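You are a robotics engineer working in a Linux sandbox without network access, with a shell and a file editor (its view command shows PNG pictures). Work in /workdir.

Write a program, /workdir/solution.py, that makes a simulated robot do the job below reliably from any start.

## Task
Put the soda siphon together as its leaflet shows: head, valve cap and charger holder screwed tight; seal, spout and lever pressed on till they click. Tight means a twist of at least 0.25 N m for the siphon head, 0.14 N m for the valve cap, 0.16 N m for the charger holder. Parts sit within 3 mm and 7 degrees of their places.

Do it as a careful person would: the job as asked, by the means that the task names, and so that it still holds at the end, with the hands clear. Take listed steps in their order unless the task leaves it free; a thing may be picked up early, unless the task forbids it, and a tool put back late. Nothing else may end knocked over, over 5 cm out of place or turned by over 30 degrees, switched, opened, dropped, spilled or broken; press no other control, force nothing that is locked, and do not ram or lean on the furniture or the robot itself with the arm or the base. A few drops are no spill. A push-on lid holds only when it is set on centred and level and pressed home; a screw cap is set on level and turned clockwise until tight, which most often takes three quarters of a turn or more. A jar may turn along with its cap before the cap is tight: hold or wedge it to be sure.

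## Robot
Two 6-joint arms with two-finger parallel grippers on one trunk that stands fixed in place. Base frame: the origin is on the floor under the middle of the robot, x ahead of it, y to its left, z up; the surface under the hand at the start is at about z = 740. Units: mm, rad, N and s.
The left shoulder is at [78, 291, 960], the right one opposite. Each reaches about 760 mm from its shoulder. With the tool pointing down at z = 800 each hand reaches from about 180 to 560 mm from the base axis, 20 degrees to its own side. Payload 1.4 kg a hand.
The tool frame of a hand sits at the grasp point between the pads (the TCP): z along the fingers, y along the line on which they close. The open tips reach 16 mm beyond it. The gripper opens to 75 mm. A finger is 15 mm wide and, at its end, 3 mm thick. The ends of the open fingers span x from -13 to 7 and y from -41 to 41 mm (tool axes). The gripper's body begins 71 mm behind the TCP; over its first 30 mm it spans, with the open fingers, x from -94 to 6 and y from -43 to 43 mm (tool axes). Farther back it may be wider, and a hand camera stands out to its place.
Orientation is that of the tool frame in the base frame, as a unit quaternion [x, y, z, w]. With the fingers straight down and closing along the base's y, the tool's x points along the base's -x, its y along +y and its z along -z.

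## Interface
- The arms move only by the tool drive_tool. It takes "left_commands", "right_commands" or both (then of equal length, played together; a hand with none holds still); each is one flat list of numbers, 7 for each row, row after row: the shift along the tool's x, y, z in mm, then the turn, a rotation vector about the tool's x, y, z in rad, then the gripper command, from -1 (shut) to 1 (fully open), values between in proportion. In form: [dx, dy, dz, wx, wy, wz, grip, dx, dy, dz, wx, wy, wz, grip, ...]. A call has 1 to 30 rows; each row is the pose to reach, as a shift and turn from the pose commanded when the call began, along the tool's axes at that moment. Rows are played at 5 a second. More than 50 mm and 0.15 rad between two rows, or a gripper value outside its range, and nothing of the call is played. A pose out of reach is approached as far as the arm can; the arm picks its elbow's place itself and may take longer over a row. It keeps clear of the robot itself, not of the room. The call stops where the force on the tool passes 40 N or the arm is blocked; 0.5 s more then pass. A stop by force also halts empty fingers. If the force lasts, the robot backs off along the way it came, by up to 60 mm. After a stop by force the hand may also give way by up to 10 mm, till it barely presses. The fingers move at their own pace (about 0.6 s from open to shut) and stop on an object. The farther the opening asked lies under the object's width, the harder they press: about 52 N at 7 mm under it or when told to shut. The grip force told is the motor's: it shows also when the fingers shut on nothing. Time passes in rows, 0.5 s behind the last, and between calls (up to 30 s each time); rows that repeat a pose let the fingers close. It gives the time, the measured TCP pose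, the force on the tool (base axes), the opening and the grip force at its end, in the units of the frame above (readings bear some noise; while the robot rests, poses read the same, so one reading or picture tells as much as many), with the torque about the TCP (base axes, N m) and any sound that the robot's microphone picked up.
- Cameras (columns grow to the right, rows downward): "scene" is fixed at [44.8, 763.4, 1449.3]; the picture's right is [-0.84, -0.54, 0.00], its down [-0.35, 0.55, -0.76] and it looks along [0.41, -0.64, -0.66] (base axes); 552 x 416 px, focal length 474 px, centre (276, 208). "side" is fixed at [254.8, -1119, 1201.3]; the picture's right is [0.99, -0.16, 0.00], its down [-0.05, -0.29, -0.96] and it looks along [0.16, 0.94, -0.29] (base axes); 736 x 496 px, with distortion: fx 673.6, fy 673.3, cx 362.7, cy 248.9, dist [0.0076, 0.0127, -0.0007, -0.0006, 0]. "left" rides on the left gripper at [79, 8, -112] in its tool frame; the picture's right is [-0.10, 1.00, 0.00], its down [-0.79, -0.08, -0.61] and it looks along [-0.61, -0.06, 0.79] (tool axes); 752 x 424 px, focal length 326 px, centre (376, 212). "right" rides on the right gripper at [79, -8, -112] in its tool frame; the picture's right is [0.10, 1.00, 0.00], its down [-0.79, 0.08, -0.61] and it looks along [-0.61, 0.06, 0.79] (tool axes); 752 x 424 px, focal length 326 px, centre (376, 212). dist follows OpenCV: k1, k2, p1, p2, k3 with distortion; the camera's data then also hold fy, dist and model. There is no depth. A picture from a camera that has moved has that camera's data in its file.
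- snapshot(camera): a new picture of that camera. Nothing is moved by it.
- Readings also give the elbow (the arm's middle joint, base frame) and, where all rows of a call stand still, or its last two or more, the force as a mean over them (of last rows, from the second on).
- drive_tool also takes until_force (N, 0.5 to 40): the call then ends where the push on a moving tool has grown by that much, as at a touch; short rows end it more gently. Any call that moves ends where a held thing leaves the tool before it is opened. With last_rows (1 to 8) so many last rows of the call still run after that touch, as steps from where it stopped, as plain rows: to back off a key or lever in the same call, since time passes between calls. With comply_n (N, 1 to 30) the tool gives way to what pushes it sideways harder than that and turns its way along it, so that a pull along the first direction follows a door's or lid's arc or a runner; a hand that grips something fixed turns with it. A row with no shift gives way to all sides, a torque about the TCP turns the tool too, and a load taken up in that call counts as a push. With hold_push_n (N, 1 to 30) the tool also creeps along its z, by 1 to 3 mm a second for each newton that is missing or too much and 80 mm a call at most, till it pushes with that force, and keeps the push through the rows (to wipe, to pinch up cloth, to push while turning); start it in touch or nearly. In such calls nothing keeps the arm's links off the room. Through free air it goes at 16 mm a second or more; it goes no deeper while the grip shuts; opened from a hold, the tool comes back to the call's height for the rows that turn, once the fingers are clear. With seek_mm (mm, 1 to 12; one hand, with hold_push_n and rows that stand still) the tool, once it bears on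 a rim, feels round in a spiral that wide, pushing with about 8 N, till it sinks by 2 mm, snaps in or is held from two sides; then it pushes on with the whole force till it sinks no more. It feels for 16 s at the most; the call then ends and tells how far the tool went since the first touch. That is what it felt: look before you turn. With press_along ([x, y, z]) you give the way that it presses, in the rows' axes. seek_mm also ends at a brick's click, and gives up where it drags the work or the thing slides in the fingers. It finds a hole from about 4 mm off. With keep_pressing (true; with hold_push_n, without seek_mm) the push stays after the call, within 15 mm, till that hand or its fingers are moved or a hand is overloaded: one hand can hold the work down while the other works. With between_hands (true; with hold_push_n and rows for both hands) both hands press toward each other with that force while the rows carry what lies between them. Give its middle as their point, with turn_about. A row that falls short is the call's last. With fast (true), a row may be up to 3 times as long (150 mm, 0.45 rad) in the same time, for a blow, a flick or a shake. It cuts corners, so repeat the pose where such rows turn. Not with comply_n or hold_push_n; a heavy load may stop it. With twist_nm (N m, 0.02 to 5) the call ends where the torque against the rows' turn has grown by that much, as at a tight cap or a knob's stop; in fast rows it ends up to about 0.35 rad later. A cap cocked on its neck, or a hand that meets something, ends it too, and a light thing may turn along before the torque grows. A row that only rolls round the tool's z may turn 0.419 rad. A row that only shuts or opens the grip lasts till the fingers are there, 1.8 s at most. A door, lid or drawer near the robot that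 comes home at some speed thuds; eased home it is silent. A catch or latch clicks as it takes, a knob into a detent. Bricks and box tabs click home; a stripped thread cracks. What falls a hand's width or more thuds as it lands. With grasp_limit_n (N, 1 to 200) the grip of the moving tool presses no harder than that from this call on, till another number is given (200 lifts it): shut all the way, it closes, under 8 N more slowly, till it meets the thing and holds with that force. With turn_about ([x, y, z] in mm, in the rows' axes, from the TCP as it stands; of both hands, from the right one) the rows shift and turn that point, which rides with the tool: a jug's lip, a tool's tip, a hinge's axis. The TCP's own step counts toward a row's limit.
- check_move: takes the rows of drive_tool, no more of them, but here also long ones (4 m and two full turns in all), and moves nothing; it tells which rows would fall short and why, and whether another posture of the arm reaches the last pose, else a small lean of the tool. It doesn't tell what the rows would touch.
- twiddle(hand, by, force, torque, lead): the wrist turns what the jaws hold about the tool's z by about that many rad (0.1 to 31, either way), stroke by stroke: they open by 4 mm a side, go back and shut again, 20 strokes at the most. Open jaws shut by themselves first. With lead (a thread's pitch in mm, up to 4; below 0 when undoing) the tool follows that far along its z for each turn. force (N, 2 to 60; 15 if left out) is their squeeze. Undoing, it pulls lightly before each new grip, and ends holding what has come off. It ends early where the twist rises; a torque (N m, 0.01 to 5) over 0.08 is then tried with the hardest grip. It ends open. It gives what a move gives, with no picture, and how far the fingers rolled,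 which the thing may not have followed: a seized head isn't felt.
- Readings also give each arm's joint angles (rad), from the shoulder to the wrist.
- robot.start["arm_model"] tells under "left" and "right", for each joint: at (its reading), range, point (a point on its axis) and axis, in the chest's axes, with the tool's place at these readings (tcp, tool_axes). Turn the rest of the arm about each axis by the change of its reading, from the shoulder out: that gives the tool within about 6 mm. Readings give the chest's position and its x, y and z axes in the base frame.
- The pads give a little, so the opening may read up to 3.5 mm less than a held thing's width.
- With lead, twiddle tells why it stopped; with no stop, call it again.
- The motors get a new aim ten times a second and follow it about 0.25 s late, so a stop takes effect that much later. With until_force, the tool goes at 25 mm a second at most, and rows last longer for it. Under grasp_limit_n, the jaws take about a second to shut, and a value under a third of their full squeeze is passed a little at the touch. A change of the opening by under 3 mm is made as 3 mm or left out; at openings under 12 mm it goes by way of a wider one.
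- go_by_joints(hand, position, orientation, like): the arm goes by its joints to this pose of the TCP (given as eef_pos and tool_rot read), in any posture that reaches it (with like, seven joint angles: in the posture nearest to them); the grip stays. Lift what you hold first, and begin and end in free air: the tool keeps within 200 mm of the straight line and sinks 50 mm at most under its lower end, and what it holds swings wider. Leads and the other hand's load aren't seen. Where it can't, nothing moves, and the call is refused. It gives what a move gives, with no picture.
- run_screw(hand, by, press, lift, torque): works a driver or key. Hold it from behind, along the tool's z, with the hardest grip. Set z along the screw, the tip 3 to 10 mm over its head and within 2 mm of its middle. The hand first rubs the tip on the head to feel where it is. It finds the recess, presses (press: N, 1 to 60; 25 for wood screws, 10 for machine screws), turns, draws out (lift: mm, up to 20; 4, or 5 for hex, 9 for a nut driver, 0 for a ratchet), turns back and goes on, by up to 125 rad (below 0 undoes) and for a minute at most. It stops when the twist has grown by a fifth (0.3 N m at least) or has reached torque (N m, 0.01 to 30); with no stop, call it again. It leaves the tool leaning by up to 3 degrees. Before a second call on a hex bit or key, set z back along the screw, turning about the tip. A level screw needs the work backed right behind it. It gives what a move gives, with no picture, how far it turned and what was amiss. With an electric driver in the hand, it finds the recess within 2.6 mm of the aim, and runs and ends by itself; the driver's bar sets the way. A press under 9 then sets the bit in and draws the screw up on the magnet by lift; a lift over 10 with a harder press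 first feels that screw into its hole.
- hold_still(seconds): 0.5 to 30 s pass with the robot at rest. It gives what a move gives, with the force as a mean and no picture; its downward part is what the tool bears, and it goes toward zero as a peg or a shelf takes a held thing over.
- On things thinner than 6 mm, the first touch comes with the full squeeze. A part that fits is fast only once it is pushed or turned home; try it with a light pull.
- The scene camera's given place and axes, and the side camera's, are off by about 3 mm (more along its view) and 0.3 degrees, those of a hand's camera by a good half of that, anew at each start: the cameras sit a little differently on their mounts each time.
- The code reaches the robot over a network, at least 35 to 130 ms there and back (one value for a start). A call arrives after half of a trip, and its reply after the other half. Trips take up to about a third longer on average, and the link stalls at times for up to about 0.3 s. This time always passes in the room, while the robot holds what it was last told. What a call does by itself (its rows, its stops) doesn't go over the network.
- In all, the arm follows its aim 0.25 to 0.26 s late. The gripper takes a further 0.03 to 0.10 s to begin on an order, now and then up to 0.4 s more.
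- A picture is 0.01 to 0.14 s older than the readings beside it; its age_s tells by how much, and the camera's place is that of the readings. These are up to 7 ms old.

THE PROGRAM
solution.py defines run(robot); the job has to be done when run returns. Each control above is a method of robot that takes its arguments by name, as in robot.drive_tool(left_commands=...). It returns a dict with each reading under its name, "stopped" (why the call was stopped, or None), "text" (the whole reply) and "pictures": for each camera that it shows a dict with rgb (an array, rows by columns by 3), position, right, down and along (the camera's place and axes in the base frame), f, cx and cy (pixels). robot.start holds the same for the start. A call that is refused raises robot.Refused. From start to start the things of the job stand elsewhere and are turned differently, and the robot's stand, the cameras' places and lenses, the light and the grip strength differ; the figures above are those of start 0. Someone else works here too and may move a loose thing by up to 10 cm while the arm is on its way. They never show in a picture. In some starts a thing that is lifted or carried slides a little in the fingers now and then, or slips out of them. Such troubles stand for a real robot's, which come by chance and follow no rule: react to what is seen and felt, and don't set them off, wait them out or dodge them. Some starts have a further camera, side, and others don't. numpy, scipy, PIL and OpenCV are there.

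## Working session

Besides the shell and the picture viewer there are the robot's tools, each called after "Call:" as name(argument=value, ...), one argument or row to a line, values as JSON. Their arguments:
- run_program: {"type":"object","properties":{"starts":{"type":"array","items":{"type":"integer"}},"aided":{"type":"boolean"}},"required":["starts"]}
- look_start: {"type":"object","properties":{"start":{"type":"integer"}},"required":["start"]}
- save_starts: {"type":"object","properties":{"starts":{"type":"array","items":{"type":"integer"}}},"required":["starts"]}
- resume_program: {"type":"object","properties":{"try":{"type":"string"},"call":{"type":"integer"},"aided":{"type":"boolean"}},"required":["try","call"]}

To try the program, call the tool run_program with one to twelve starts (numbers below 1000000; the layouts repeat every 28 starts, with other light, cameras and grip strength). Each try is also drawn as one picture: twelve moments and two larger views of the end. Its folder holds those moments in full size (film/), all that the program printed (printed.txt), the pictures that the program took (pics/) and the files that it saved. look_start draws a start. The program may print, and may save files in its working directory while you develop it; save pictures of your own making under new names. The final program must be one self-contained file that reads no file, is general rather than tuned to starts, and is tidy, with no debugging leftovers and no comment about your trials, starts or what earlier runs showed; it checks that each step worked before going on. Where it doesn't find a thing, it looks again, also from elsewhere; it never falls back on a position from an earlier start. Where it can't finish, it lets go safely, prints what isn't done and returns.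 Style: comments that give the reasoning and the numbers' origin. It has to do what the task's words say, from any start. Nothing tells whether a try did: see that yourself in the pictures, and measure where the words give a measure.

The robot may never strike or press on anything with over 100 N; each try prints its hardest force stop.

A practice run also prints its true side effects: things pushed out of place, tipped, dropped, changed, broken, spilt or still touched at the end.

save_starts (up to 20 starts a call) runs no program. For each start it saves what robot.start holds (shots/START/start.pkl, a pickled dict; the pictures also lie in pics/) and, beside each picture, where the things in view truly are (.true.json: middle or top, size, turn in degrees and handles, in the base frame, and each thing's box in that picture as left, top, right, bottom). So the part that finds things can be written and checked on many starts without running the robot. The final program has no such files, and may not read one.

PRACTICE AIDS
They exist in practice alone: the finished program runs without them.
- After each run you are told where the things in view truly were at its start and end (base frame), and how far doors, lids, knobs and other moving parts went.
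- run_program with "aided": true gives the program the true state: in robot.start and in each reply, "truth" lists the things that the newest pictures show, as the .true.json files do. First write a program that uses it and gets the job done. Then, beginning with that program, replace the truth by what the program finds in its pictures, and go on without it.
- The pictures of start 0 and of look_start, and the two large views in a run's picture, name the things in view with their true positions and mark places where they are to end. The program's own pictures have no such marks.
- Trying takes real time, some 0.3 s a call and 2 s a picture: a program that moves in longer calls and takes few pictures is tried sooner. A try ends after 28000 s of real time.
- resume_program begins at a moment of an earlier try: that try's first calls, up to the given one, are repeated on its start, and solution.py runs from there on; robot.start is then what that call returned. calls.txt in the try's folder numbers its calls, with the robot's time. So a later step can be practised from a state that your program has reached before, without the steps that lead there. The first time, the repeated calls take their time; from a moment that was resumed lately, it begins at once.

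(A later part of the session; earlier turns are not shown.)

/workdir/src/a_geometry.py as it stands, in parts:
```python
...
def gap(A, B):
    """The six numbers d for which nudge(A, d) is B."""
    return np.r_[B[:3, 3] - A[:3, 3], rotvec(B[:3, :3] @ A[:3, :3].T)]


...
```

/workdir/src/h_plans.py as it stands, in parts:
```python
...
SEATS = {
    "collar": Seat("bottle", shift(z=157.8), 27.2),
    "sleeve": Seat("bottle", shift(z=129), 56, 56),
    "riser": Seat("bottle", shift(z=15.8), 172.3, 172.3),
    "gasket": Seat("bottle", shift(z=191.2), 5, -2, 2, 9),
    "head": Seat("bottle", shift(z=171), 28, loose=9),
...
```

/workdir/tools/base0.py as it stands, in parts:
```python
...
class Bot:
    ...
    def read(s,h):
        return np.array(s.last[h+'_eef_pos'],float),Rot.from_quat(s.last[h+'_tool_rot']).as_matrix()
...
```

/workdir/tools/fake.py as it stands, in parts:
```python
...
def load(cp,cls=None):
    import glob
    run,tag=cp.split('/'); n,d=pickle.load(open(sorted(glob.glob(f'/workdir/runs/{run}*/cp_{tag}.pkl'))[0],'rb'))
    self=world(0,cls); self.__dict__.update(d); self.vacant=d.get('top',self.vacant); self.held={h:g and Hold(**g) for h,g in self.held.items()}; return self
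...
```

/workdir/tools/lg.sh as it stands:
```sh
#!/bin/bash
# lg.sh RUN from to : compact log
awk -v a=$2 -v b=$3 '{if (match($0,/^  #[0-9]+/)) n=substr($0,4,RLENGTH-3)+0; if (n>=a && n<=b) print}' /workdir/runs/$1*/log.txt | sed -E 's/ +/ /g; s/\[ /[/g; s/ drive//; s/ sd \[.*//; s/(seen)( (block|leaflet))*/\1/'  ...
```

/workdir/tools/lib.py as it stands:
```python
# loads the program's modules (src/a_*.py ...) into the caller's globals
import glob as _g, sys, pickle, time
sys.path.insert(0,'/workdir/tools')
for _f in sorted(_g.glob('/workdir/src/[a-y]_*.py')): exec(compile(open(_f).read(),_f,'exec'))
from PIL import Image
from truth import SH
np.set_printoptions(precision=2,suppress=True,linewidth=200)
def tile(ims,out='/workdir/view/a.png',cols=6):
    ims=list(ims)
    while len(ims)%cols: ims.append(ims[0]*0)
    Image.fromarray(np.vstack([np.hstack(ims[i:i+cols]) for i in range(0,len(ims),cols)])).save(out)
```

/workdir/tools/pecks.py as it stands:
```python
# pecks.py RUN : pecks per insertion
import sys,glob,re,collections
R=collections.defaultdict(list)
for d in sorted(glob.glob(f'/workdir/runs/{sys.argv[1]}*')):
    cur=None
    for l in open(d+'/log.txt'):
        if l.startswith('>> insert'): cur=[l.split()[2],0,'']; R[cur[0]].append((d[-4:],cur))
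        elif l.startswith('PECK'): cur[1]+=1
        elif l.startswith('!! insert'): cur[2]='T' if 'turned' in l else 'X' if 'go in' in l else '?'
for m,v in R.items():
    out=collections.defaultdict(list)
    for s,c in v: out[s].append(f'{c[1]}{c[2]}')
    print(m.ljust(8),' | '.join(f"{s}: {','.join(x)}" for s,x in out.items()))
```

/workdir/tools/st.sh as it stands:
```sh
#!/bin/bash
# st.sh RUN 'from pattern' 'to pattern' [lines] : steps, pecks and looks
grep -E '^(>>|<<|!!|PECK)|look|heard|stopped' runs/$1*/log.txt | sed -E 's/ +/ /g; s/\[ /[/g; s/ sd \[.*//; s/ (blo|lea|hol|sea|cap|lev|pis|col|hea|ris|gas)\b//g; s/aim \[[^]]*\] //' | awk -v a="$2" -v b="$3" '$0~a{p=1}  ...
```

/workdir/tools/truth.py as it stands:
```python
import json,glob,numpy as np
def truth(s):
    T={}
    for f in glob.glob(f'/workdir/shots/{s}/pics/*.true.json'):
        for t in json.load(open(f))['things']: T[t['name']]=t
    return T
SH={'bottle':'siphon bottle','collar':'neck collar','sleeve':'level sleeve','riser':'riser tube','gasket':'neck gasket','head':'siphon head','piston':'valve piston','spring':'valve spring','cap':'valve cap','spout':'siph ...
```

Call:
run_program(
  starts=[2923,2924,2925,2926,2927,2928,2929,2932,2933,2934],
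  aided=true,
)

```text
start 2923: the program ran to its end; ended at 2818 s after 1663 calls; force stops 0; side effects: none; picture: runs/047_start2923/film.png
truly, at the start (base frame, mm): siphon bottle middle [630.0, -14.0, 832.0], turned -177.0 degrees; neck collar middle [503.0, 120.0, 744.0], turned -23.0 degrees; level sleeve middle [449.0, 227.0, 754.0], turned 113.0 degrees; riser tube middle [492.0, 62.0, 750.0], turned 86.0 degrees; neck gasket middle [501.0, 246.0, 743.0], turned 21.0 degrees; valve piston middle [744.0, 58.0, 758.0], turned -97.0 degrees; valve spring middle [405.0, -388.0, 746.0], turned -15.0 degrees; gas charger middle [607.0, 210.0, 772.0], turned 85.0 degrees; siphon head middle [679.0, -168.0, 771.0], turned -152.0 degrees; valve cap middle [552.0, -411.0, 747.0], turned 5.0 degrees; inlet seal middle [627.0, -423.0, 745.0], turned -47.0 degrees; charger holder middle [577.0, -279.0, 756.0], turned 129.0 degrees; siphon spout middle [534.0, -146.0, 747.0], turned -123.0 degrees; siphon lever middle [445.0, -203.0, 749.0], turned 63.0 degrees
truly, at the end (base frame, mm): siphon bottle middle [458.0, 328.0, 832.0], turned -58.0 degrees; neck collar middle [458.0, 326.0, 902.0], turned 150.0 degrees; level sleeve middle [459.0, 328.0, 898.0], turned -11.0 degrees; riser tube middle [459.0, 328.0, 846.0], turned 33.0 degrees; neck gasket middle [458.0, 328.0, 934.0], turned 9.0 degrees; valve piston middle [458.0, 327.0, 969.0], turned 13.0 degrees; valve spring middle [458.0, 327.0, 965.0], turned 177.0 degrees; gas charger middle [499.0, 361.0, 983.0], turned -158.0 degrees; siphon head middle [460.0, 341.0, 942.0], turned 40.0 degrees; valve cap middle [458.0, 328.0, 970.0], turned -175.0 degrees; inlet seal middle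 [499.0, 361.0, 956.0], turned 91.0 degrees; charger holder middle [499.0, 361.0, 987.0], turned -60.0 degrees; siphon spout middle [412.0, 290.0, 969.0], turned 38.0 degrees; siphon lever middle [460.0, 326.0, 973.0], turned 40.0 degrees; walnut fudge bar middle [576.0, 560.0, 748.0], turned 4.0 degrees
truly, parts that move: brown mailer right inner wall turns from 90 (shut) to 0 (open) degrees: 0 at the start, 0 to 0 on the way, 0 at the end
The siphon is put together.
time 2817.6 calls 1663

start 2924: the program ran to its end; ended at 2668 s after 1435 calls; force stops 0; side effects: none; picture: runs/047_start2924/film.png
truly, at the start (base frame, mm): siphon bottle middle [609.0, 30.0, 832.0], turned 73.0 degrees; neck collar middle [386.0, 481.0, 744.0], turned -84.0 degrees; level sleeve middle [550.0, 260.0, 769.0], turned 123.0 degrees; riser tube middle [434.0, 83.0, 750.0], turned 68.0 degrees; neck gasket middle [449.0, 403.0, 743.0], turned -169.0 degrees; valve piston middle [656.0, -165.0, 758.0], turned -45.0 degrees; valve spring middle [457.0, 166.0, 746.0], turned 152.0 degrees; gas charger middle [511.0, 468.0, 772.0], turned 84.0 degrees; siphon head middle [325.0, 153.0, 771.0], turned 114.0 degrees; valve cap middle [453.0, 276.0, 747.0], turned -143.0 degrees; inlet seal middle [391.0, -210.0, 745.0], turned 87.0 degrees; charger holder middle [585.0, -155.0, 756.0], turned -3.0 degrees; siphon spout middle [460.0, -31.0, 747.0], turned -82.0 degrees; siphon lever middle [380.0, -104.0, 749.0], turned 108.0 degrees; draining block middle [576.0, 390.0, 759.0], turned -90.0 degrees
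truly, at the end (base frame, mm): siphon bottle middle [344.0, 16.0, 832.0], turned -3.0 degrees; neck collar middle [343.0, 16.0, 902.0], turned -155.0 degrees; level sleeve middle [344.0, 16.0, 898.0], turned -64.0 degrees; riser tube middle [344.0, 16.0, 846.0], turned 123.0 degrees; neck gasket middle [344.0, 16.0, 934.0], turned -161.0 degrees; valve piston middle [344.0, 16.0, 969.0], turned -71.0 degrees; valve spring middle [343.0, 15.0, 965.0], turned 94.0 degrees; gas charger middle [382.0, -20.0, 983.0], turned -28.0 degrees; siphon head middle [357.0, 16.0, 942.0], turned -43.0 degrees; valve cap middle [344.0, 16.0, 971.0], turned 49.0 degrees; inlet seal middle [382.0, -20.0, 956.0], turned -11.0 degrees; charger holder middle [382.0, -20.0, 988.0], turned 91.0 degrees; siphon spout middle [300.0, 56.0, 970.0], turned -42.0 degrees; siphon lever middle [343.0, 14.0, 973.0], turned -43.0 degrees; draining block middle [576.0, 390.0, 759.0], turned -90.0 degrees
truly, parts that move: brown mailer right inner wall turns from 90 (shut) to 0 (open) degrees: 0 at the start, 0 to 0 on the way, 0 at the end
Setback: the spout isn't where it was.
The siphon is put together.
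time 2667.9 calls 1435

start 2925: the program ran to its end; ended at 2446 s after 1458 calls; force stops 0; side effects: none; picture: runs/047_start2925/film.png
truly, at the start (base frame, mm): siphon bottle middle [512.0, -115.0, 832.0], turned -107.0 degrees; neck collar middle [464.0, 234.0, 744.0], turned 60.0 degrees; level sleeve middle [307.0, 373.0, 769.0], turned -75.0 degrees; riser tube middle [581.0, 161.0, 750.0], turned 3.0 degrees; neck gasket middle [382.0, 479.0, 743.0], turned -8.0 degrees; valve piston middle [363.0, -3.0, 758.0], turned 90.0 degrees; valve spring middle [386.0, -136.0, 746.0], turned -150.0 degrees; gas charger middle [380.0, 350.0, 772.0], turned -60.0 degrees; siphon head middle [265.0, 173.0, 771.0], turned -176.0 degrees; valve cap middle [355.0, -59.0, 747.0], turned 54.0 degrees; inlet seal middle [372.0, -220.0, 745.0], turned -72.0 degrees; charger holder middle [469.0, 143.0, 756.0], turned 107.0 degrees; siphon spout middle [226.0, 62.0, 747.0], turned -106.0 degrees; siphon lever middle [246.0, -66.0, 749.0], turned 100.0 degrees; draining block middle [476.0, 390.0, 759.0], turned -90.0 degrees
truly, at the end (base frame, mm): siphon bottle middle [272.0, -193.0, 832.0], turned 37.0 degrees; neck collar middle [273.0, -193.0, 902.0], turned -124.0 degrees; level sleeve middle [272.0, -192.0, 898.0], turned -50.0 degrees; riser tube middle [273.0, -192.0, 846.0], turned 143.0 degrees; neck gasket middle [273.0, -192.0, 934.0], turned -57.0 degrees; valve piston middle [273.0, -193.0, 969.0], turned -126.0 degrees; valve spring middle [273.0, -194.0, 965.0], turned 52.0 degrees; gas charger middle [275.0, -245.0, 983.0], turned 96.0 degrees; siphon head middle [282.0, -202.0, 942.0], turned -87.0 degrees; valve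 cap middle [272.0, -193.0, 971.0], turned 116.0 degrees; inlet seal middle [275.0, -245.0, 956.0], turned 28.0 degrees; charger holder middle [275.0, -245.0, 988.0], turned -147.0 degrees; siphon spout middle [269.0, -134.0, 970.0], turned -88.0 degrees; siphon lever middle [270.0, -193.0, 973.0], turned -87.0 degrees; draining block middle [476.0, 390.0, 759.0], turned -90.0 degrees; walnut fudge bar middle [376.0, 760.0, 748.0], turned 4.0 degrees
The siphon is put together.
time 2446.2 calls 1458

start 2926: the program ran to its end; ended at 2133 s after 973 calls; force stops 0; side effects: none; picture: runs/047_start2926/film.png
truly, at the start (base frame, mm): siphon bottle middle [524.0, 27.0, 832.0], turned 177.0 degrees; neck collar middle [266.0, 54.0, 744.0], turned 100.0 degrees; level sleeve middle [327.0, 254.0, 769.0], turned -139.0 degrees; riser tube middle [418.0, 202.0, 750.0], turned 179.0 degrees; neck gasket middle [348.0, 182.0, 743.0], turned -85.0 degrees; valve piston middle [603.0, 27.0, 758.0], turned 156.0 degrees; valve spring middle [437.0, 14.0, 746.0], turned 3.0 degrees; gas charger middle [362.0, 151.0, 751.0], turned 7.0 degrees; siphon head middle [520.0, -111.0, 771.0], turned -84.0 degrees; valve cap middle [607.0, -93.0, 747.0], turned -106.0 degrees; inlet seal middle [327.0, -2.0, 745.0], turned 0.0 degrees; charger holder middle [477.0, -335.0, 756.0], turned 94.0 degrees; siphon spout middle [309.0, -124.0, 747.0], turned -95.0 degrees; siphon lever middle [315.0, -241.0, 749.0], turned 82.0 degrees; draining block middle [526.0, 240.0, 759.0], turned -90.0 degrees
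truly, at the end (base frame, mm): siphon bottle middle [373.0, 60.0, 832.0], turned 174.0 degrees; neck collar middle [373.0, 60.0, 902.0], turned 59.0 degrees; level sleeve middle [373.0, 60.0, 898.0], turned -125.0 degrees; riser tube middle [372.0, 60.0, 846.0], turned -110.0 degrees; neck gasket middle [372.0, 60.0, 934.0], turned -175.0 degrees; valve piston middle [373.0, 60.0, 969.0], turned 123.0 degrees; valve spring middle [374.0, 60.0, 965.0], turned -57.0 degrees; gas charger middle [383.0, 148.0, 749.0], turned -7.0 degrees; siphon head middle [386.0, 57.0, 942.0], turned -56.0 degrees; valve cap middle [607.0, -93.0, 747.0], turned -106.0 degrees; inlet seal middle [327.0, -2.0, 745.0], turned 0.0 degrees; charger holder middle [477.0, -335.0, 756.0], turned 94.0 degrees; siphon spout middle [309.0, -124.0, 747.0], turned -95.0 degrees; siphon lever middle [315.0, -241.0, 749.0], turned 82.0 degrees; walnut fudge bar middle [426.0, 610.0, 748.0], turned 4.0 degrees; draining block middle [526.0, 240.0, 759.0], turned -90.0 degrees
truly, parts that move: brown mailer right inner wall turns from 90 (shut) to 0 (open) degrees: 0 at the start, 0 to 0 on the way, 0 at the end
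Setback: the left arm was stopped.
Setback: the spring doesn't sit as it should.
Setback: the spring is nowhere to be seen.
Setback: there is no way to take the spring.
Setback: the spring is nowhere to be seen.
Setback: the spring is nowhere to be seen.
Setback: there is no way to take the spring.
Setback: the spring is nowhere to be seen.
Setback: the spring is nowhere to be seen.
Setback: there is no way to take the spring.
Setback: the spring is nowhere to be seen.
Not done: spring, cap, spout, seal, charger, holder, lever
time 2133.1 calls 973

start 2927: the program ran to its end; ended at 2023 s after 957 calls; force stops 0; side effects: none; picture: runs/047_start2927/film.png
truly, at the start (base frame, mm): siphon bottle middle [577.0, 164.0, 832.0], turned 42.0 degrees; neck collar middle [374.0, 511.0, 744.0], turned -135.0 degrees; level sleeve middle [674.0, 346.0, 769.0], turned 62.0 degrees; riser tube middle [391.0, 85.0, 750.0], turned -110.0 degrees; neck gasket middle [288.0, 177.0, 743.0], turned 6.0 degrees; valve piston middle [306.0, 306.0, 758.0], turned -24.0 degrees; valve spring middle [401.0, 267.0, 746.0], turned 61.0 degrees; gas charger middle [608.0, 340.0, 772.0], turned -55.0 degrees; siphon head middle [592.0, -219.0, 771.0], turned 82.0 degrees; valve cap middle [414.0, -259.0, 747.0], turned 129.0 degrees; inlet seal middle [453.0, -63.0, 745.0], turned 33.0 degrees; charger holder middle [551.0, -51.0, 756.0], turned -35.0 degrees; siphon spout middle [319.0, -12.0, 747.0], turned -65.0 degrees; siphon lever middle [287.0, -158.0, 749.0], turned 116.0 degrees; draining block middle [526.0, 340.0, 759.0], turned -90.0 degrees
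truly, at the end (base frame, mm): siphon bottle middle [402.0, 173.0, 832.0], turned 37.0 degrees; neck collar middle [402.0, 173.0, 902.0], turned -98.0 degrees; level sleeve middle [403.0, 173.0, 898.0], turned 91.0 degrees; riser tube middle [403.0, 172.0, 846.0], turned -144.0 degrees; neck gasket middle [403.0, 172.0, 934.0], turned -84.0 degrees; valve piston middle [403.0, 173.0, 969.0], turned 10.0 degrees; valve spring middle [402.0, 173.0, 965.0], turned 119.0 degrees; gas charger middle [608.0, 340.0, 772.0], turned -55.0 degrees; siphon head middle [395.0, 184.0, 942.0], turned 78.0 degrees; valve cap middle [414.0, -259.0, 747.0], turned 129.0 degrees; inlet seal middle [453.0, -63.0, 745.0], turned 33.0 degrees; charger holder middle [551.0, -51.0, 756.0], turned -35.0 degrees; siphon spout middle [319.0, -12.0, 747.0], turned -65.0 degrees; siphon lever middle [287.0, -158.0, 749.0], turned 116.0 degrees; draining block middle [526.0, 340.0, 759.0], turned -90.0 degrees
Setback: the spring doesn't sit as it should.
Setback: the bottle isn't where it was.
Setback: the spring is nowhere to be seen.
Setback: the spring is nowhere to be seen.
Setback: the right arm was held back.
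Setback: there is no way to take the spring.
Setback: the spring is nowhere to be seen.
Setback: the spring is nowhere to be seen.
Setback: there is no way to take the spring.
Setback: there is no way to take the spring.
Not done: spring, cap, spout, seal, charger, holder, lever
time 2022.9 calls 957

start 2928: the program ran to its end; ended at 1938 s after 903 calls; force stops 0; side effects: none; picture: runs/047_start2928/film.png
truly, at the start (base frame, mm): siphon bottle middle [601.0, 138.0, 832.0], turned -106.0 degrees; neck collar middle [447.0, 420.0, 744.0], turned 75.0 degrees; level sleeve middle [309.0, 470.0, 769.0], turned -70.0 degrees; riser tube middle [380.0, 287.0, 750.0], turned -95.0 degrees; neck gasket middle [360.0, 475.0, 743.0], turned 135.0 degrees; valve piston middle [263.0, -144.0, 758.0], turned -153.0 degrees; valve spring middle [504.0, 144.0, 746.0], turned 119.0 degrees; gas charger middle [268.0, 141.0, 772.0], turned 167.0 degrees; siphon head middle [412.0, 186.0, 771.0], turned 28.0 degrees; valve cap middle [559.0, -34.0, 747.0], turned -138.0 degrees; inlet seal middle [503.0, -218.0, 745.0], turned -108.0 degrees; charger holder middle [395.0, -146.0, 756.0], turned -168.0 degrees; siphon spout middle [330.0, 38.0, 747.0], turned -103.0 degrees; siphon lever middle [425.0, -35.0, 749.0], turned 52.0 degrees; draining block middle [526.0, 340.0, 759.0], turned -90.0 degrees
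truly, at the end (base frame, mm): siphon bottle middle [285.0, -63.0, 832.0], turned -112.0 degrees; neck collar middle [286.0, -64.0, 902.0], turned 68.0 degrees; level sleeve middle [285.0, -63.0, 898.0], turned 161.0 degrees; riser tube middle [285.0, -62.0, 846.0], turned 30.0 degrees; neck gasket middle [286.0, -62.0, 934.0], turned 62.0 degrees; valve piston middle [282.0, -61.0, 969.0], turned 41.0 degrees; valve spring middle [504.0, 144.0, 746.0], turned 119.0 degrees; gas charger middle [268.0, 141.0, 772.0], turned 167.0 degrees; siphon head middle [291.0, -51.0, 942.0], turned 21.0 degrees; valve cap middle [559.0, -34.0, 747.0], turned -138.0 degrees; inlet seal middle [503.0, -218.0, 745.0], turned -108.0 degrees; charger holder middle [395.0, -146.0, 756.0], turned -168.0 degrees; siphon spout middle [330.0, 38.0, 747.0], turned -103.0 degrees; siphon lever middle [425.0, -35.0, 749.0], turned 52.0 degrees; draining block middle [526.0, 340.0, 759.0], turned -90.0 degrees; walnut fudge bar middle [426.0, 710.0, 748.0], turned 4.0 degrees
truly, parts that move: brown mailer right inner wall turns from 90 (shut) to 0 (open) degrees: 0 at the start, 0 to 0 on the way, 0 at the end; brown mailer right lid wing turns from 90 (shut) to 0 (open) degrees: 0 at the start, 0 to 0 on the way, 0 at the end; brown mailer right front ear turns from 90 (shut) to 0 (open) degrees: -0 at the start, -0 to -0 on the way, -0 at the end
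Setback: the left arm was stopped.
Setback: the piston doesn't sit as it should.
Setback: the piston is nowhere to be seen.
Setback: the piston is nowhere to be seen.
Setback: there is no way to take the piston.
Setback: the piston is nowhere to be seen.
Setback: the piston is nowhere to be seen.
Setback: the piston is nowhere to be seen.
Setback: the piston is nowhere to be seen.
Setback: the piston is nowhere to be seen.
Setback: the piston is nowhere to be seen.
Not done: piston, spring, cap, spout, seal, charger, holder, lever
time 1937.7 calls 903

start 2929: the program ran to its end; ended at 2329 s after 1375 calls; force stops 0; side effects: none; picture: runs/047_start2929/film.png
truly, at the start (base frame, mm): siphon bottle middle [498.0, 81.0, 832.0], turned 15.0 degrees; neck collar middle [344.0, 177.0, 744.0], turned 17.0 degrees; level sleeve middle [631.0, 413.0, 769.0], turned 24.0 degrees; riser tube middle [587.0, 40.0, 750.0], turned -52.0 degrees; neck gasket middle [419.0, -79.0, 743.0], turned -120.0 degrees; valve piston middle [275.0, -289.0, 758.0], turned -9.0 degrees; valve spring middle [466.0, 159.0, 746.0], turned -75.0 degrees; gas charger middle [373.0, 258.0, 772.0], turned -22.0 degrees; siphon head middle [581.0, -105.0, 771.0], turned 152.0 degrees; valve cap middle [447.0, -22.0, 747.0], turned -85.0 degrees; inlet seal middle [473.0, -154.0, 745.0], turned 40.0 degrees; charger holder middle [458.0, -241.0, 756.0], turned 131.0 degrees; siphon spout middle [361.0, -71.0, 747.0], turned -91.0 degrees; siphon lever middle [334.0, -269.0, 749.0], turned 105.0 degrees; draining block middle [526.0, 290.0, 759.0], turned -90.0 degrees
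truly, at the end (base frame, mm): siphon bottle middle [300.0, 41.0, 832.0], turned -106.0 degrees; neck collar middle [299.0, 40.0, 902.0], turned -77.0 degrees; level sleeve middle [300.0, 41.0, 898.0], turned -90.0 degrees; riser tube middle [300.0, 41.0, 846.0], turned 1.0 degrees; neck gasket middle [300.0, 42.0, 934.0], turned 7.0 degrees; valve piston middle [300.0, 41.0, 969.0], turned -151.0 degrees; siphon head middle [297.0, 54.0, 942.0], turned 58.0 degrees; valve cap middle [300.0, 41.0, 970.0], turned 143.0 degrees; inlet seal middle [327.0, 85.0, 956.0], turned 1.0 degrees; charger holder middle [327.0, 85.0, 987.0], turned 68.0 degrees; siphon spout middle [269.0, -10.0, 969.0], turned 59.0 degrees; siphon lever middle [302.0, 40.0, 973.0], turned 59.0 degrees; draining block middle [526.0, 290.0, 759.0], turned -90.0 degrees; walnut fudge bar middle [426.0, 660.0, 748.0], turned 4.0 degrees
The siphon is put together.
time 2329.3 calls 1375

start 2932: the program ran to its end; ended at 2200 s after 1252 calls; force stops 0; side effects: none; picture: runs/047_start2932/film.png
truly, at the start (base frame, mm): siphon bottle middle [515.0, -28.0, 832.0], turned -100.0 degrees; neck collar middle [382.0, -4.0, 744.0], turned 153.0 degrees; level sleeve middle [655.0, -39.0, 769.0], turned 163.0 degrees; riser tube middle [435.0, 302.0, 750.0], turned -13.0 degrees; neck gasket middle [370.0, 181.0, 743.0], turned -81.0 degrees; valve piston middle [335.0, -89.0, 758.0], turned 10.0 degrees; valve spring middle [572.0, -140.0, 746.0], turned 41.0 degrees; gas charger middle [362.0, 101.0, 772.0], turned -139.0 degrees; siphon head middle [460.0, -233.0, 771.0], turned 140.0 degrees; valve cap middle [320.0, -150.0, 747.0], turned 154.0 degrees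; inlet seal middle [643.0, -328.0, 745.0], turned 22.0 degrees; charger holder middle [379.0, -389.0, 756.0], turned 65.0 degrees; siphon spout middle [386.0, -106.0, 747.0], turned -93.0 degrees; siphon lever middle [332.0, -232.0, 749.0], turned 93.0 degrees; draining block middle [576.0, 190.0, 759.0], turned -90.0 degrees; walnut fudge bar middle [476.0, 560.0, 748.0], turned 4.0 degrees
truly, at the end (base frame, mm): siphon bottle middle [341.0, 285.0, 832.0], turned -145.0 degrees; neck collar middle [340.0, 284.0, 902.0], turned 107.0 degrees; level sleeve middle [340.0, 284.0, 898.0], turned -179.0 degrees; riser tube middle [340.0, 285.0, 846.0], turned 155.0 degrees; neck gasket middle [340.0, 285.0, 934.0], turned 6.0 degrees; valve piston middle [341.0, 284.0, 969.0], turned 12.0 degrees; gas charger middle [329.0, 335.0, 983.0], turned -105.0 degrees; siphon head middle [330.0, 292.0, 942.0], turned 103.0 degrees; valve cap middle [341.0, 285.0, 971.0], turned 146.0 degrees; charger holder middle [329.0, 335.0, 988.0], turned 113.0 degrees; siphon spout middle [354.0, 227.0, 970.0], turned 103.0 degrees; siphon lever middle [342.0, 285.0, 973.0], turned 103.0 degrees; walnut fudge bar middle [476.0, 560.0, 748.0], turned 4.0 degrees; brown mailer right inner wall middle [434.0, 689.0, 741.0], turned to 0.0 degrees (shut 90.0, open 0.0); brown mailer right wall top middle [434.0, 722.0, 741.0], turned to 0.0 degrees (shut 90.0, open 0.0); brown mailer right front ear middle [348.0, 765.0, 741.0], turned to -0.0 degrees (shut 90.0, open 0.0)
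truly, parts that move: brown mailer right inner wall turns from 90 (shut) to 0 (open) degrees: 0 at the start, 0 to 0 on the way, 0 at the end; brown mailer right wall top turns from 90 (shut) to 0 (open) degrees: 0 at the start, 0 to 0 on the way, 0 at the end; brown mailer right front ear turns from 90 (shut) to 0 (open) degrees: -0 at the start, -0 to -0 on the way, -0 at the end
The siphon is put together.
time 2200.2 calls 1252

start 2933: the program ran to its end; ended at 2522 s after 1437 calls; force stops 0; side effects: none; picture: runs/047_start2933/film.png
truly, at the start (base frame, mm): siphon bottle middle [554.0, 108.0, 832.0], turned -52.0 degrees; neck collar middle [352.0, 260.0, 744.0], turned 113.0 degrees; level sleeve middle [434.0, 270.0, 769.0], turned -89.0 degrees; riser tube middle [675.0, 147.0, 750.0], turned 178.0 degrees; neck gasket middle [647.0, 337.0, 743.0], turned 151.0 degrees; valve piston middle [529.0, -212.0, 758.0], turned -152.0 degrees; valve spring middle [430.0, -80.0, 746.0], turned 19.0 degrees; gas charger middle [386.0, 128.0, 772.0], turned -97.0 degrees; siphon head middle [728.0, -178.0, 771.0], turned -174.0 degrees; valve cap middle [337.0, -71.0, 747.0], turned 158.0 degrees; inlet seal middle [320.0, -263.0, 745.0], turned -35.0 degrees; charger holder middle [638.0, 3.0, 756.0], turned 79.0 degrees; siphon spout middle [422.0, 30.0, 747.0], turned -88.0 degrees; siphon lever middle [413.0, -243.0, 749.0], turned 86.0 degrees; draining block middle [576.0, 290.0, 759.0], turned -90.0 degrees
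truly, at the end (base frame, mm): siphon bottle middle [348.0, 71.0, 832.0], turned 55.0 degrees; neck collar middle [347.0, 71.0, 902.0], turned -169.0 degrees; level sleeve middle [348.0, 71.0, 898.0], turned 54.0 degrees; riser tube middle [348.0, 72.0, 846.0], turned -7.0 degrees; neck gasket middle [349.0, 72.0, 934.0], turned 98.0 degrees; valve piston middle [348.0, 71.0, 969.0], turned 31.0 degrees; valve spring middle [348.0, 70.0, 965.0], turned 49.0 degrees; gas charger middle [398.0, 56.0, 983.0], turned 29.0 degrees; siphon head middle [359.0, 77.0, 942.0], turned -16.0 degrees; valve cap middle [348.0, 71.0, 971.0], turned -178.0 degrees; inlet seal middle [398.0, 56.0, 956.0], turned -92.0 degrees; charger holder middle [398.0, 56.0, 988.0], turned 102.0 degrees; siphon spout middle [291.0, 88.0, 970.0], turned -18.0 degrees; siphon lever middle [348.0, 69.0, 973.0], turned -15.0 degrees; draining block middle [576.0, 290.0, 759.0], turned -90.0 degrees
Setback: the charger isn't where it was.
The siphon is put together.
time 2521.5 calls 1437

start 2934: the program ran to its end; ended at 2409 s after 1402 calls; force stops 0; side effects: none; picture: runs/047_start2934/film.png
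truly, at the start (base frame, mm): siphon bottle middle [375.0, 145.0, 832.0], turned 134.0 degrees; neck collar middle [352.0, 355.0, 744.0], turned 71.0 degrees; level sleeve middle [590.0, 214.0, 769.0], turned -157.0 degrees; riser tube middle [579.0, 275.0, 750.0], turned 111.0 degrees; neck gasket middle [685.0, 275.0, 743.0], turned -135.0 degrees; valve piston middle [352.0, -166.0, 758.0], turned -43.0 degrees; valve spring middle [362.0, -71.0, 746.0], turned 44.0 degrees; gas charger middle [386.0, 257.0, 772.0], turned -52.0 degrees; siphon head middle [633.0, 105.0, 771.0], turned -99.0 degrees; valve cap middle [618.0, -96.0, 747.0], turned 115.0 degrees; inlet seal middle [529.0, 136.0, 745.0], turned 145.0 degrees; charger holder middle [421.0, -193.0, 756.0], turned 138.0 degrees; siphon spout middle [379.0, 24.0, 747.0], turned -66.0 degrees; siphon lever middle [464.0, -35.0, 749.0], turned 104.0 degrees; draining block middle [576.0, 390.0, 759.0], turned -90.0 degrees
truly, at the end (base frame, mm): siphon bottle middle [342.0, 141.0, 832.0], turned -21.0 degrees; neck collar middle [343.0, 141.0, 902.0], turned -104.0 degrees; level sleeve middle [342.0, 142.0, 898.0], turned -50.0 degrees; riser tube middle [343.0, 142.0, 846.0], turned -15.0 degrees; neck gasket middle [344.0, 142.0, 934.0], turned 157.0 degrees; valve piston middle [342.0, 141.0, 969.0], turned -180.0 degrees; valve spring middle [343.0, 140.0, 965.0], turned -4.0 degrees; gas charger middle [346.0, 193.0, 983.0], turned 116.0 degrees; siphon head middle [334.0, 151.0, 942.0], turned 86.0 degrees; valve cap middle [342.0, 141.0, 971.0], turned 32.0 degrees; inlet seal middle [346.0, 193.0, 956.0], turned -13.0 degrees; charger holder middle [346.0, 193.0, 988.0], turned -3.0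 degrees; siphon spout middle [339.0, 82.0, 970.0], turned 88.0 degrees; siphon lever middle [344.0, 142.0, 973.0], turned 87.0 degrees; draining block middle [576.0, 390.0, 759.0], turned -90.0 degrees
The siphon is put together.
time 2408.9 calls 1402
```

```bash
cd /workdir; for r in 047_start2926 047_start2927; do echo == $r; tools/st.sh $r '>> insert spring' 'XXX' 42 130 ; done; echo; tools/st.sh 047_start2928 '>> insert piston' 'XXX' 45 130
```

```text
== 047_start2926
>> insert spring
 #576 look r seen HEAD SPRING | spring rel [0.13 -2.8 40.97 0.15 -0.11]
 #577 look l seen HEAD SPRING | spring rel [-1.2 -4.79 41.83 0.07 -0.3 ]
 #580 look r seen HEAD SPRING | spring rel [-0.5 0.22 32.15 0.2 0.58]
 #581 look l seen HEAD SPRING | spring rel [-0.71 -0.08 32.5 0.26 0.55]
PECK spring True from [0.49 -0.55 30.2 0.17 0.39] to [-0.43 -0.75 7.84 0.13 0.25]
 #595 look r seen HEAD SPRING | spring rel [-1.5 0.56 7.63 0.49 -0.51]
 #596 look l seen HEAD | spring rel [-1.6 0.46 7.7 0.49 -0.49]
>> release spring
>> sits spring
 #599 look r seen HEAD 
 #600 look l seen HEAD SPRING 
 #601 look r seen HEAD 
 #602 look l seen HEAD 
 #608 look l seen HEAD 
 #611 look l seen HEAD SPRING 
<< sits False False
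!! release the spring doesn't sit as it should
!! mount the spring doesn't sit as it should
>> back_off
>> recover
>> seek spring
>> inspect spring
 #615 look l seen 
 #619 look l seen 
>> survey
 #623 look l seen 
 #625 look l seen 
 #627 look l seen 
 #630 look l seen 
 #633 look l seen 
 #636 look l seen 
 #640 look r seen 
 #642 look r seen 
 #644 look r seen 
 #646 look r seen 
 #649 look r seen 
 #653 look r seen 
>> inspect spring
 #657 look l seen 
 #660 look l seen 
!! seek the spring is nowhere to be seen
== 047_start2927
>> insert spring
 #598 look l seen HEAD SPRING | spring rel [2.76 2.36 41.13 2.42 0.7 ]
 #599 look r seen HEAD SPRING | spring rel [0.07 0.89 42.8 1.66 0.29]
 #602 look l seen HEAD SPRING | spring rel [-0.53 -1.25 32.41 0.37 0.23]
 #603 look r seen HEAD SPRING | spring rel [-0.59 -1.28 32.48 0.1 0.05]
PECK spring True from [-0.01 -0.25 31.51 -0.06 0.05] to [0.01 0.26 9.58 -0.14 -0. ]
 #617 look l seen HEAD SPRING | spring rel [-0.2 -1. 8.52 1.03 1.11]
 #618 look r seen HEAD | spring rel [-0.32 -1.06 8.59 1.02 1.12]
>> release spring
>> sits spring
 #621 look l seen HEAD 
 #622 look r seen HEAD 
 #623 look l seen HEAD SPRING 
 #624 look r seen HEAD | MISSED SPRING
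 #629 look l seen HEAD 
 #631 look l seen HEAD | MISSED SPRING
<< sits False False
!! release the spring doesn't sit as it should
!! mount the spring doesn't sit as it should
>> back_off
>> recover
>> mount spring
>> sits spring
 #635 look l seen HEAD 
 #637 look l seen HEAD SPRING 
<< sits False False
>> orient spring
>> pick spring
 #643 look l seen HEAD 
 #646 look l seen HEAD 
!! pick the bottle isn't where it was
!! mount the bottle isn't where it was
>> back_off
>> recover
>> seek bottle
>> inspect bottle
 #656 look l seen | MISSED
 #659 look l seen 
 #656 look l seen HEAD BOTTLE 
 #659 look l seen HEAD BOTTLE 
>> seek spring
>> inspect spring

>> insert piston
 #559 look r seen HEAD | piston rel [0.39 -0.27 37.85 -0.39 0.41]
 #560 look l seen HEAD PISTON | piston rel [1.54 -0.5 39.57 -0.17 0.37]
 #563 look r seen HEAD | piston rel [0.89 -1.02 28.55 -0.43 -0.19]
 #564 look l seen HEAD PISTON | piston rel [0.75 -0.97 28.86 -0.18 -0.37]
PECK piston True from [0.12 0.69 24.65 -0.18 -0.32] to [-0.06 -0.2 3.79 -0.02 -0.01]
 #576 look r seen HEAD | piston rel [0.14 -0.39 3.58 -0.07 0.01]
 #577 look l seen HEAD | piston rel [0.09 -0.38 3.58 -0.05 0.01]
>> release piston
>> sits piston
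 #580 look r seen HEAD 
 #581 look l seen HEAD PISTON 
 #582 look r seen HEAD PISTON 
 #583 look l seen HEAD PISTON 
 #590 look r seen HEAD PISTON 
 #593 look r seen HEAD 
<< sits False False
!! release the piston doesn't sit as it should
!! mount the piston doesn't sit as it should
>> back_off
>> recover
>> seek piston
>> inspect piston
 #597 look r seen 
 #601 look r seen 
>> survey
 #606 look l seen 
 #608 look l seen 
 #610 look l seen 
 #613 look l seen 
 #616 look l seen 
 #619 look r seen 
 #621 look r seen 
 #623 look r seen 
 #625 look r seen 
 #628 look r seen 
>> inspect piston
 #631 look l seen 
 #634 look l seen 
!! seek the piston is nowhere to be seen
!! recover the piston is nowhere to be seen
>> back_off
>> recover
>> seek piston
>> inspect piston
```

```bash
cd /workdir; export OPENBLAS_NUM_THREADS=1; cat > /tmp/e9.py <<'E'
exec(open('/workdir/tools/fake.py').read())
np.set_printoptions(precision=1,suppress=True,linewidth=200)
for run,m,ns in (('047_start2926','spring',(599,600,601,602,608,611,615)),('047_start2927','spring',(621,622,623,624,629,631,635,637)),('047_start2928','piston',(580,581,582,583,590,593,597))):
  for n in ns:
    d=pickle.load(open(f'/workdir/runs/{run}/o{n:04d}.pkl','rb')); P=d[2]; g=gap(P['head']@SEATS[m].T,P[m])*(1,1,1,57.3,57.3,57.3)
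    print(run[-4:],m,n,d[0][0],d[4].get(m),g,P['head'][:3,3],P['bottle'][:3,3])
E
python /tmp/e9.py; rm -f view/a.png; python tools/zm.py head@62 60 047_start2926:599,600,602,608,611 047_start2927:621,623,624,629,631 047_start2928:580,581,583,590,593; cp view/a.png /tmp/raw.png
```

```text
2926 spring 599 r None [0.  0.  0.  0.  0.  0.2] [376.4  60.6 910.3] [377.   60.4 740.1]
2926 spring 600 l True [ 0.4  0.1  4.6 -0.4  0.1  0.2] [376.6  60.2 910.3] [377.1  60.1 740.1]
2926 spring 601 r None [ 0.4  0.1  4.6 -0.4  0.1  0.2] [376.6  60.2 910.3] [377.1  60.1 740.1]
2926 spring 602 l None [ 0.4  0.2  4.7 -0.4  0.1  0.2] [376.6  60.1 910.3] [377.2  59.9 740.1]
2926 spring 608 l None [ 0.4  0.2  4.6 -0.4  0.1  0.2] [376.7  60.3 910.3] [377.2  60.2 740.1]
2926 spring 611 l True [-0.6  2.3  2.1  6.4 -5.   0.3] [376.7  60.2 910.3] [377.2  60.1 740.1]
2926 spring 615 l None [-0.6  2.3  2.1  6.4 -5.   0.3] [376.6  60.3 910.3] [377.1  60.2 740.1]
2927 spring 621 l None [ 0.   0.   0.   0.  -0.  10.3] [406.2 170.7 910.3] [406.  170.6 740.1]
2927 spring 622 r None [ 0.   0.   0.   0.  -0.  10.3] [406.2 170.7 910.3] [405.9 170.5 740.1]
2927 spring 623 l True [ 2.1 -7.3  8.9 -1.5  0.1  0.2] [406.1 170.6 910.3] [405.9 170.5 740.1]
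2927 spring 624 r False [ 2.1 -7.3  8.9 -1.5  0.1  0.2] [406.1 170.6 910.3] [405.9 170.5 740.1]
2927 spring 629 l None [ 2.1 -7.3  8.8 -1.5  0.1  0.2] [406.  170.7 910.3] [405.8 170.6 740.1]
2927 spring 631 l False [ 2.1 -7.3  8.8 -1.5  0.1  0.2] [406.  170.7 910.3] [405.8 170.6 740.1]
2927 spring 635 l None [ 2.1 -7.3  8.8 -1.5  0.1  0.2] [405.9 170.8 910.3] [405.7 170.7 740.1]
2927 spring 637 l True [ 1.9 -7.4  8.9 -1.6  0.4 -0. ] [404.2 169.9 910.3] [404.  169.8 740.1]
2928 piston 580 r None [  -0.    -0.    -0.     0.5    0.2 -179. ] [279.3 -63.9 910.2] [279.3 -63.3 740.1]
2928 piston 581 l True [  -0.4   -0.    -1.3    8.1    2.7 -178.8] [279.3 -63.9 910.2] [279.2 -63.4 740.1]
2928 piston 582 r True [  -0.9    1.2   -0.3    3.8   11.9 -178.2] [279.6 -64.  910.2] [279.6 -63.5 740.1]
2928 piston 583 l True [  -0.6    1.3   -1.8    4.3   12.6 -178.1] [279.9 -64.2 910.2] [279.9 -63.7 740.1]
2928 piston 590 r True [  -0.5    1.2   -1.8    4.9   11.8 -178.1] [282.8 -68.2 910.2] [282.7 -67.6 740.1]
2928 piston 593 r None [  -0.5    1.1   -1.8    4.6   12.  -178.1] [280.  -64.9 910.3] [279.9 -64.3 740.1]
2928 piston 597 r None [  -0.5    1.1   -1.8    4.6   12.  -178.1] [279.8 -64.9 910.3] [279.7 -64.3 740.1]
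```

View /workdir/view/a.png

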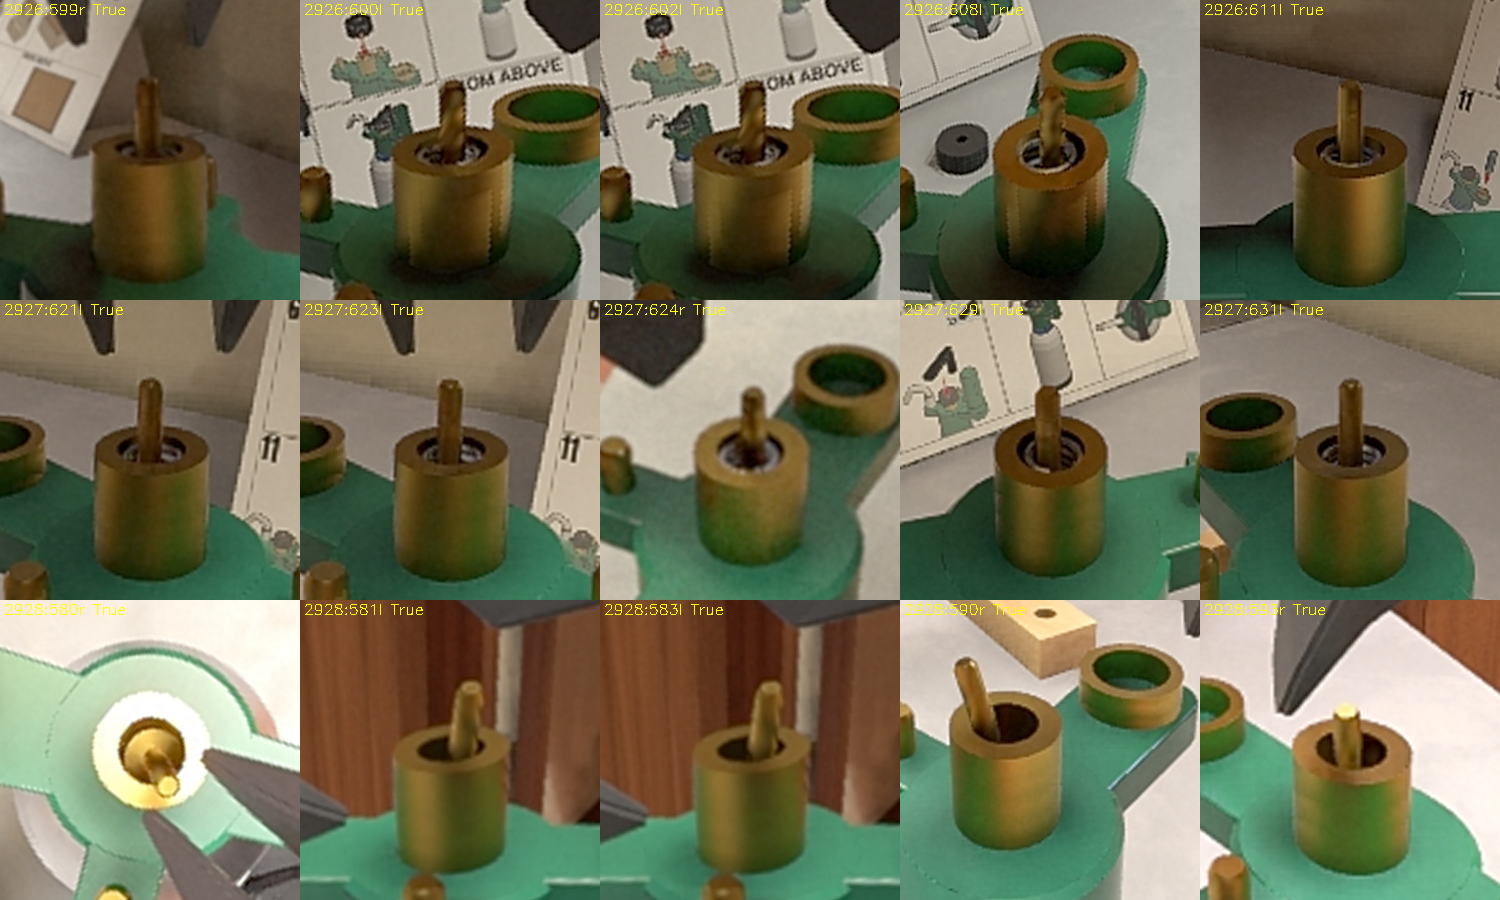

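```bash
cd /workdir; export OPENBLAS_NUM_THREADS=1; for r in runs/047_*; do echo $r $(python tools/pecks.py $(basename $r) 2>/dev/null | tr '\n' ' ' | cut -c1-260); done; for r in 047_start2926 047_start2928; do echo == $r; grep -n -B7 -A3 -m1 'arm was stopped' runs/$r/log.txt | sed -E 's/ +/ /g' | cut -c1-330; done; tools/lg.sh 047_start2928 570 581 190
```

```text
runs/047_start2923 collar 2923: 3 sleeve 2923: 1 riser 2923: 6 gasket 2923: 1 head 2923: 1 piston 2923: 2 spring 2923: 1 cap 2923: 1 spout 2923: 1 seal 2923: 2 charger 2923: 3 holder 2923: 1 lever 2923: 11
runs/047_start2924 collar 2924: 1 sleeve 2924: 1 riser 2924: 2 gasket 2924: 1 head 2924: 1 piston 2924: 1 spring 2924: 2 cap 2924: 2 spout 2924: 2 seal 2924: 3 charger 2924: 1 holder 2924: 2 lever 2924: 1
runs/047_start2925 collar 2925: 1 sleeve 2925: 2 riser 2925: 1 gasket 2925: 1 head 2925: 1 piston 2925: 1 spring 2925: 1 cap 2925: 4 spout 2925: 1 seal 2925: 5 charger 2925: 2 holder 2925: 2 lever 2925: 1
runs/047_start2926 collar 2926: 2 sleeve 2926: 3 riser 2926: 2 gasket 2926: 1 head 2926: 3 piston 2926: 1 spring 2926: 1
runs/047_start2927 collar 2927: 2 sleeve 2927: 1 riser 2927: 4 gasket 2927: 1 head 2927: 1 piston 2927: 1 spring 2927: 1
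runs/047_start2928 collar 2928: 2 sleeve 2928: 2 riser 2928: 2 gasket 2928: 1 head 2928: 3 piston 2928: 1
runs/047_start2929 collar 2929: 3 sleeve 2929: 1 riser 2929: 4 gasket 2929: 1 head 2929: 2 piston 2929: 1 spring 2929: 2 cap 2929: 1 spout 2929: 1 seal 2929: 1 charger 2929: 1 holder 2929: 2 lever 2929: 3
runs/047_start2932 collar 2932: 1 sleeve 2932: 1 riser 2932: 3 gasket 2932: 1 head 2932: 1 piston 2932: 1 spring 2932: 1 cap 2932: 1 spout 2932: 1 seal 2932: 3 charger 2932: 1 holder 2932: 1 lever 2932: 1
runs/047_start2933 collar 2933: 1 sleeve 2933: 1 riser 2933: 1 gasket 2933: 1 head 2933: 8 piston 2933: 1 spring 2933: 1 cap 2933: 1 spout 2933: 2 seal 2933: 1 charger 2933: 4 holder 2933: 2 lever 2933: 1
runs/047_start2934 collar 2934: 2 sleeve 2934: 2 riser 2934: 1 gasket 2934: 1 head 2934: 5 piston 2934: 1 spring 2934: 1 cap 2934: 1 spout 2934: 2 seal 2934: 1 charger 2934: 1 holder 2934: 3 lever 2934: 6
== 047_start2926
48- #44 129.5 drive l n2 [ 0.26 1.3 -0.65 0. 0. 0. 0.31] -> [521.0, 22.6, 926.9] F [1.2, -0.6, 1.5] M [0.04, 0.02, -0.01] w 49.0 0.0 
49- #45 131.3 drive l n3 [ 0. 0. 0. 0. 0. 0. -1.] {'grasp_limit_n': 200} -> [522.2, 22.0, 926.9] F [-6.1, 3.0, 0.3] M [-0.06, -0.2, 0.02] w 35.3 57.1 
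50- #46 133.2 drive l n6 [-12.67 -0.14 -21.46 -0. -0. 0. -1. ] -> [515.1, 26.0, 945.0] F [-7.9, 3.8, -8.7] M [-0.09, -0.05, -0.02] w 35.3 58.1 
51- #47 134.8 drive l n5 [-9.39 1.46 -1.66 0. 0. 0. -1. ] -> [522.2, 22.7, 950.9] F [-10.6, 6.8, -9.9] M [-0.1, -0.1, -0.01] w 35.3 58.0 
52- #48 look l seen hea hol BOTTLE 
53->> set_down bottle
54- #49 137.6 drive l n8 [ 93. -74.35 -119.55 -0. -0.03 -0.01 -1. ] -> [450.1, 28.1, 996.2] F [0.8, -0.5, 0.4] M [0.04, 0.0, -0.01] w 0.0 39.7 ['stopped in row 4 (left hand): the held thing left the tool; the commanded pose is now the measured one']
55:!! set_down the left arm was stopped
56-!! move_bottle the left arm was stopped
57->> back_off
58- #50 138.8 drive l n3 [ 0. 0. 0. 0. 0. 0. -1.] -> [450.1, 28.2, 996.2] F [0.7, -0.4, -0.1] M [0.01, -0.04, -0.01] w 0.0 39.8 
== 047_start2928
413- #347 593.3 drive l n2 [-0.4 -0.43 -0.1 0. 0. 0. -0.03] -> [406.2, 172.5, 804.5] F [-3.7, 1.6, 0.0] M [0.01, -0.03, -0.02] w 35.7 0.0 
414- #348 594.4 drive l n2 [ 0.7 -0.18 -0.06 0. 0. 0. -0.03] -> [406.0, 172.3, 804.5] F [-1.5, 1.0, 1.0] M [0.0, 0.01, 0.01] w 35.7 0.0 
415- #349 595.4 drive l n2 [ 0.63 -0.03 -0.05 0. 0. 0. -0.03] -> [403.8, 172.4, 803.1] F [-1.2, 0.9, -0.4] M [0.02, 0.02, 0.0] w 35.7 0.0 
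416- #350 596.5 drive l n2 [-0.74 0.59 -0.48 0. 0. 0. -0.03] -> [403.8, 172.4, 803.1] F [0.0, 1.5, -0.1] M [-0.04, 0.0, -0.04] w 35.7 0.1 
417- #351 597.5 drive l n2 [-0.74 0.59 -0.48 0. 0. 0. -0.03] -> [405.1, 172.4, 804.6] F [-0.8, 0.5, -1.9] M [-0.04, -0.03, 0.02] w 35.7 0.0 
418- #352 598.9 drive l n3 [ 0. 0. 0. 0. 0. 0. -1.] {'grasp_limit_n': 200} -> [405.3, 172.6, 804.7] F [-0.3, 1.0, -0.4] M [-0.02, -0.05, 0.0] w 21.3 59.9 
419- #353 601.1 drive l n6 [ -8.84 -0.82 -23.51 -0. -0. -0. -1. ] -> [405.7, 174.2, 828.0] F [1.4, -1.0, 0.4] M [0.02, 0.02, 0.04] w 0.0 46.0 ['stopped in row 6 (left hand): the held thing left the tool; the commanded pose is now the measured one']
420:!! pick the left arm was stopped
421-!! mount the left arm was stopped
422->> back_off
423- #354 602.4 drive l n3 [ 0. 0. 0. 0. 0. 0. -1.] -> [405.7, 174.2, 828.0] F [0.4, -1.0, 0.0] M [-0.02, -0.02, -0.02] w 0.0 46.5 
 #570 1005.8 r n2 [-0.66 -0.16 1.36 0. 0. 0. -1. ] -> [277.1, -61.9, 1002.3] F [-0.5, -0.3, 0.6] M [0.02, 0.03, 0.02] w 3.5 59.3 
 #571 1007.0 r n3 [-1.17 0.02 2.21 0. 0. 0. -1. ] -> [276.8, -61.1, 999.8] F [0.7, -1.0, -0.1] M [-0.03, -0.02, 0.0] w 3.5 60.4 
 #572 1008.3 r n3 [-1.01 0.34 2.28 0. 0. 0. -1. ] -> [277.3, -61.3, 997.5] F [-0.1, 0.0, 1.2] M [-0.05, 0.04, 0.03] w 3.5 59.7 
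 #573 1009.5 r n3 [-1.26 0.25 2.15 0. 0. 0. -1. ] -> [277.5, -61.3, 995.6] F [-0.9, -1.0, 0.7] M [-0.07, 0.01, -0.01] w 3.5 60.4 
 #574 1010.8 r n3 [-1.36 0.24 2.1 0. 0. 0. -1. ] -> [277.1, -61.0, 992.9] F [-0.1, -0.5, 0.8] M [-0.03, -0.03, -0.01] w 3.5 60.0 
 #575 1012.0 r n3 [-1.19 0.37 2.18 0. 0. 0. -1. ] -> [277.0, -61.5, 989.1] F [0.0, 1.3, 1.5] M [-0.04, 0.0, 0.0] w 3.5 59.7 
PECK piston True aim [0. 0.] from [0.12 0.69 24.65 -0.18 -0.32] to [-0.06 -0.2 3.79 -0.02 -0.01]
 #576 look r seen HEAD hol lev | piston rel [0.14 -0.39 3.58 -0.07 0.01]
 #577 look l seen HEAD col sea lev | piston rel [0.09 -0.38 3.58 -0.05 0.01]
>> release piston
 #578 1015.0 r n3 [0. 0. 0. 0. 0. 0. -0.71] -> [277.4, -61.6, 989.1] F [-0.2, -3.5, -1.4] M [-0.01, -0.02, 0.04] w 8.4 0.1 
 #579 1016.4 r n4 [-0.84 -0.54 -34.8 -0. -0. 0. -0.71] -> [260.5, -56.7, 1017.0] F [2.0, 0.1, -1.8] M [0.08, 0.05, 0.07] w 10.5 0.1 
>> sits piston
 #580 look r seen HEAD hol 
 #581 look l seen HEAD col sea lev PISTON 
```

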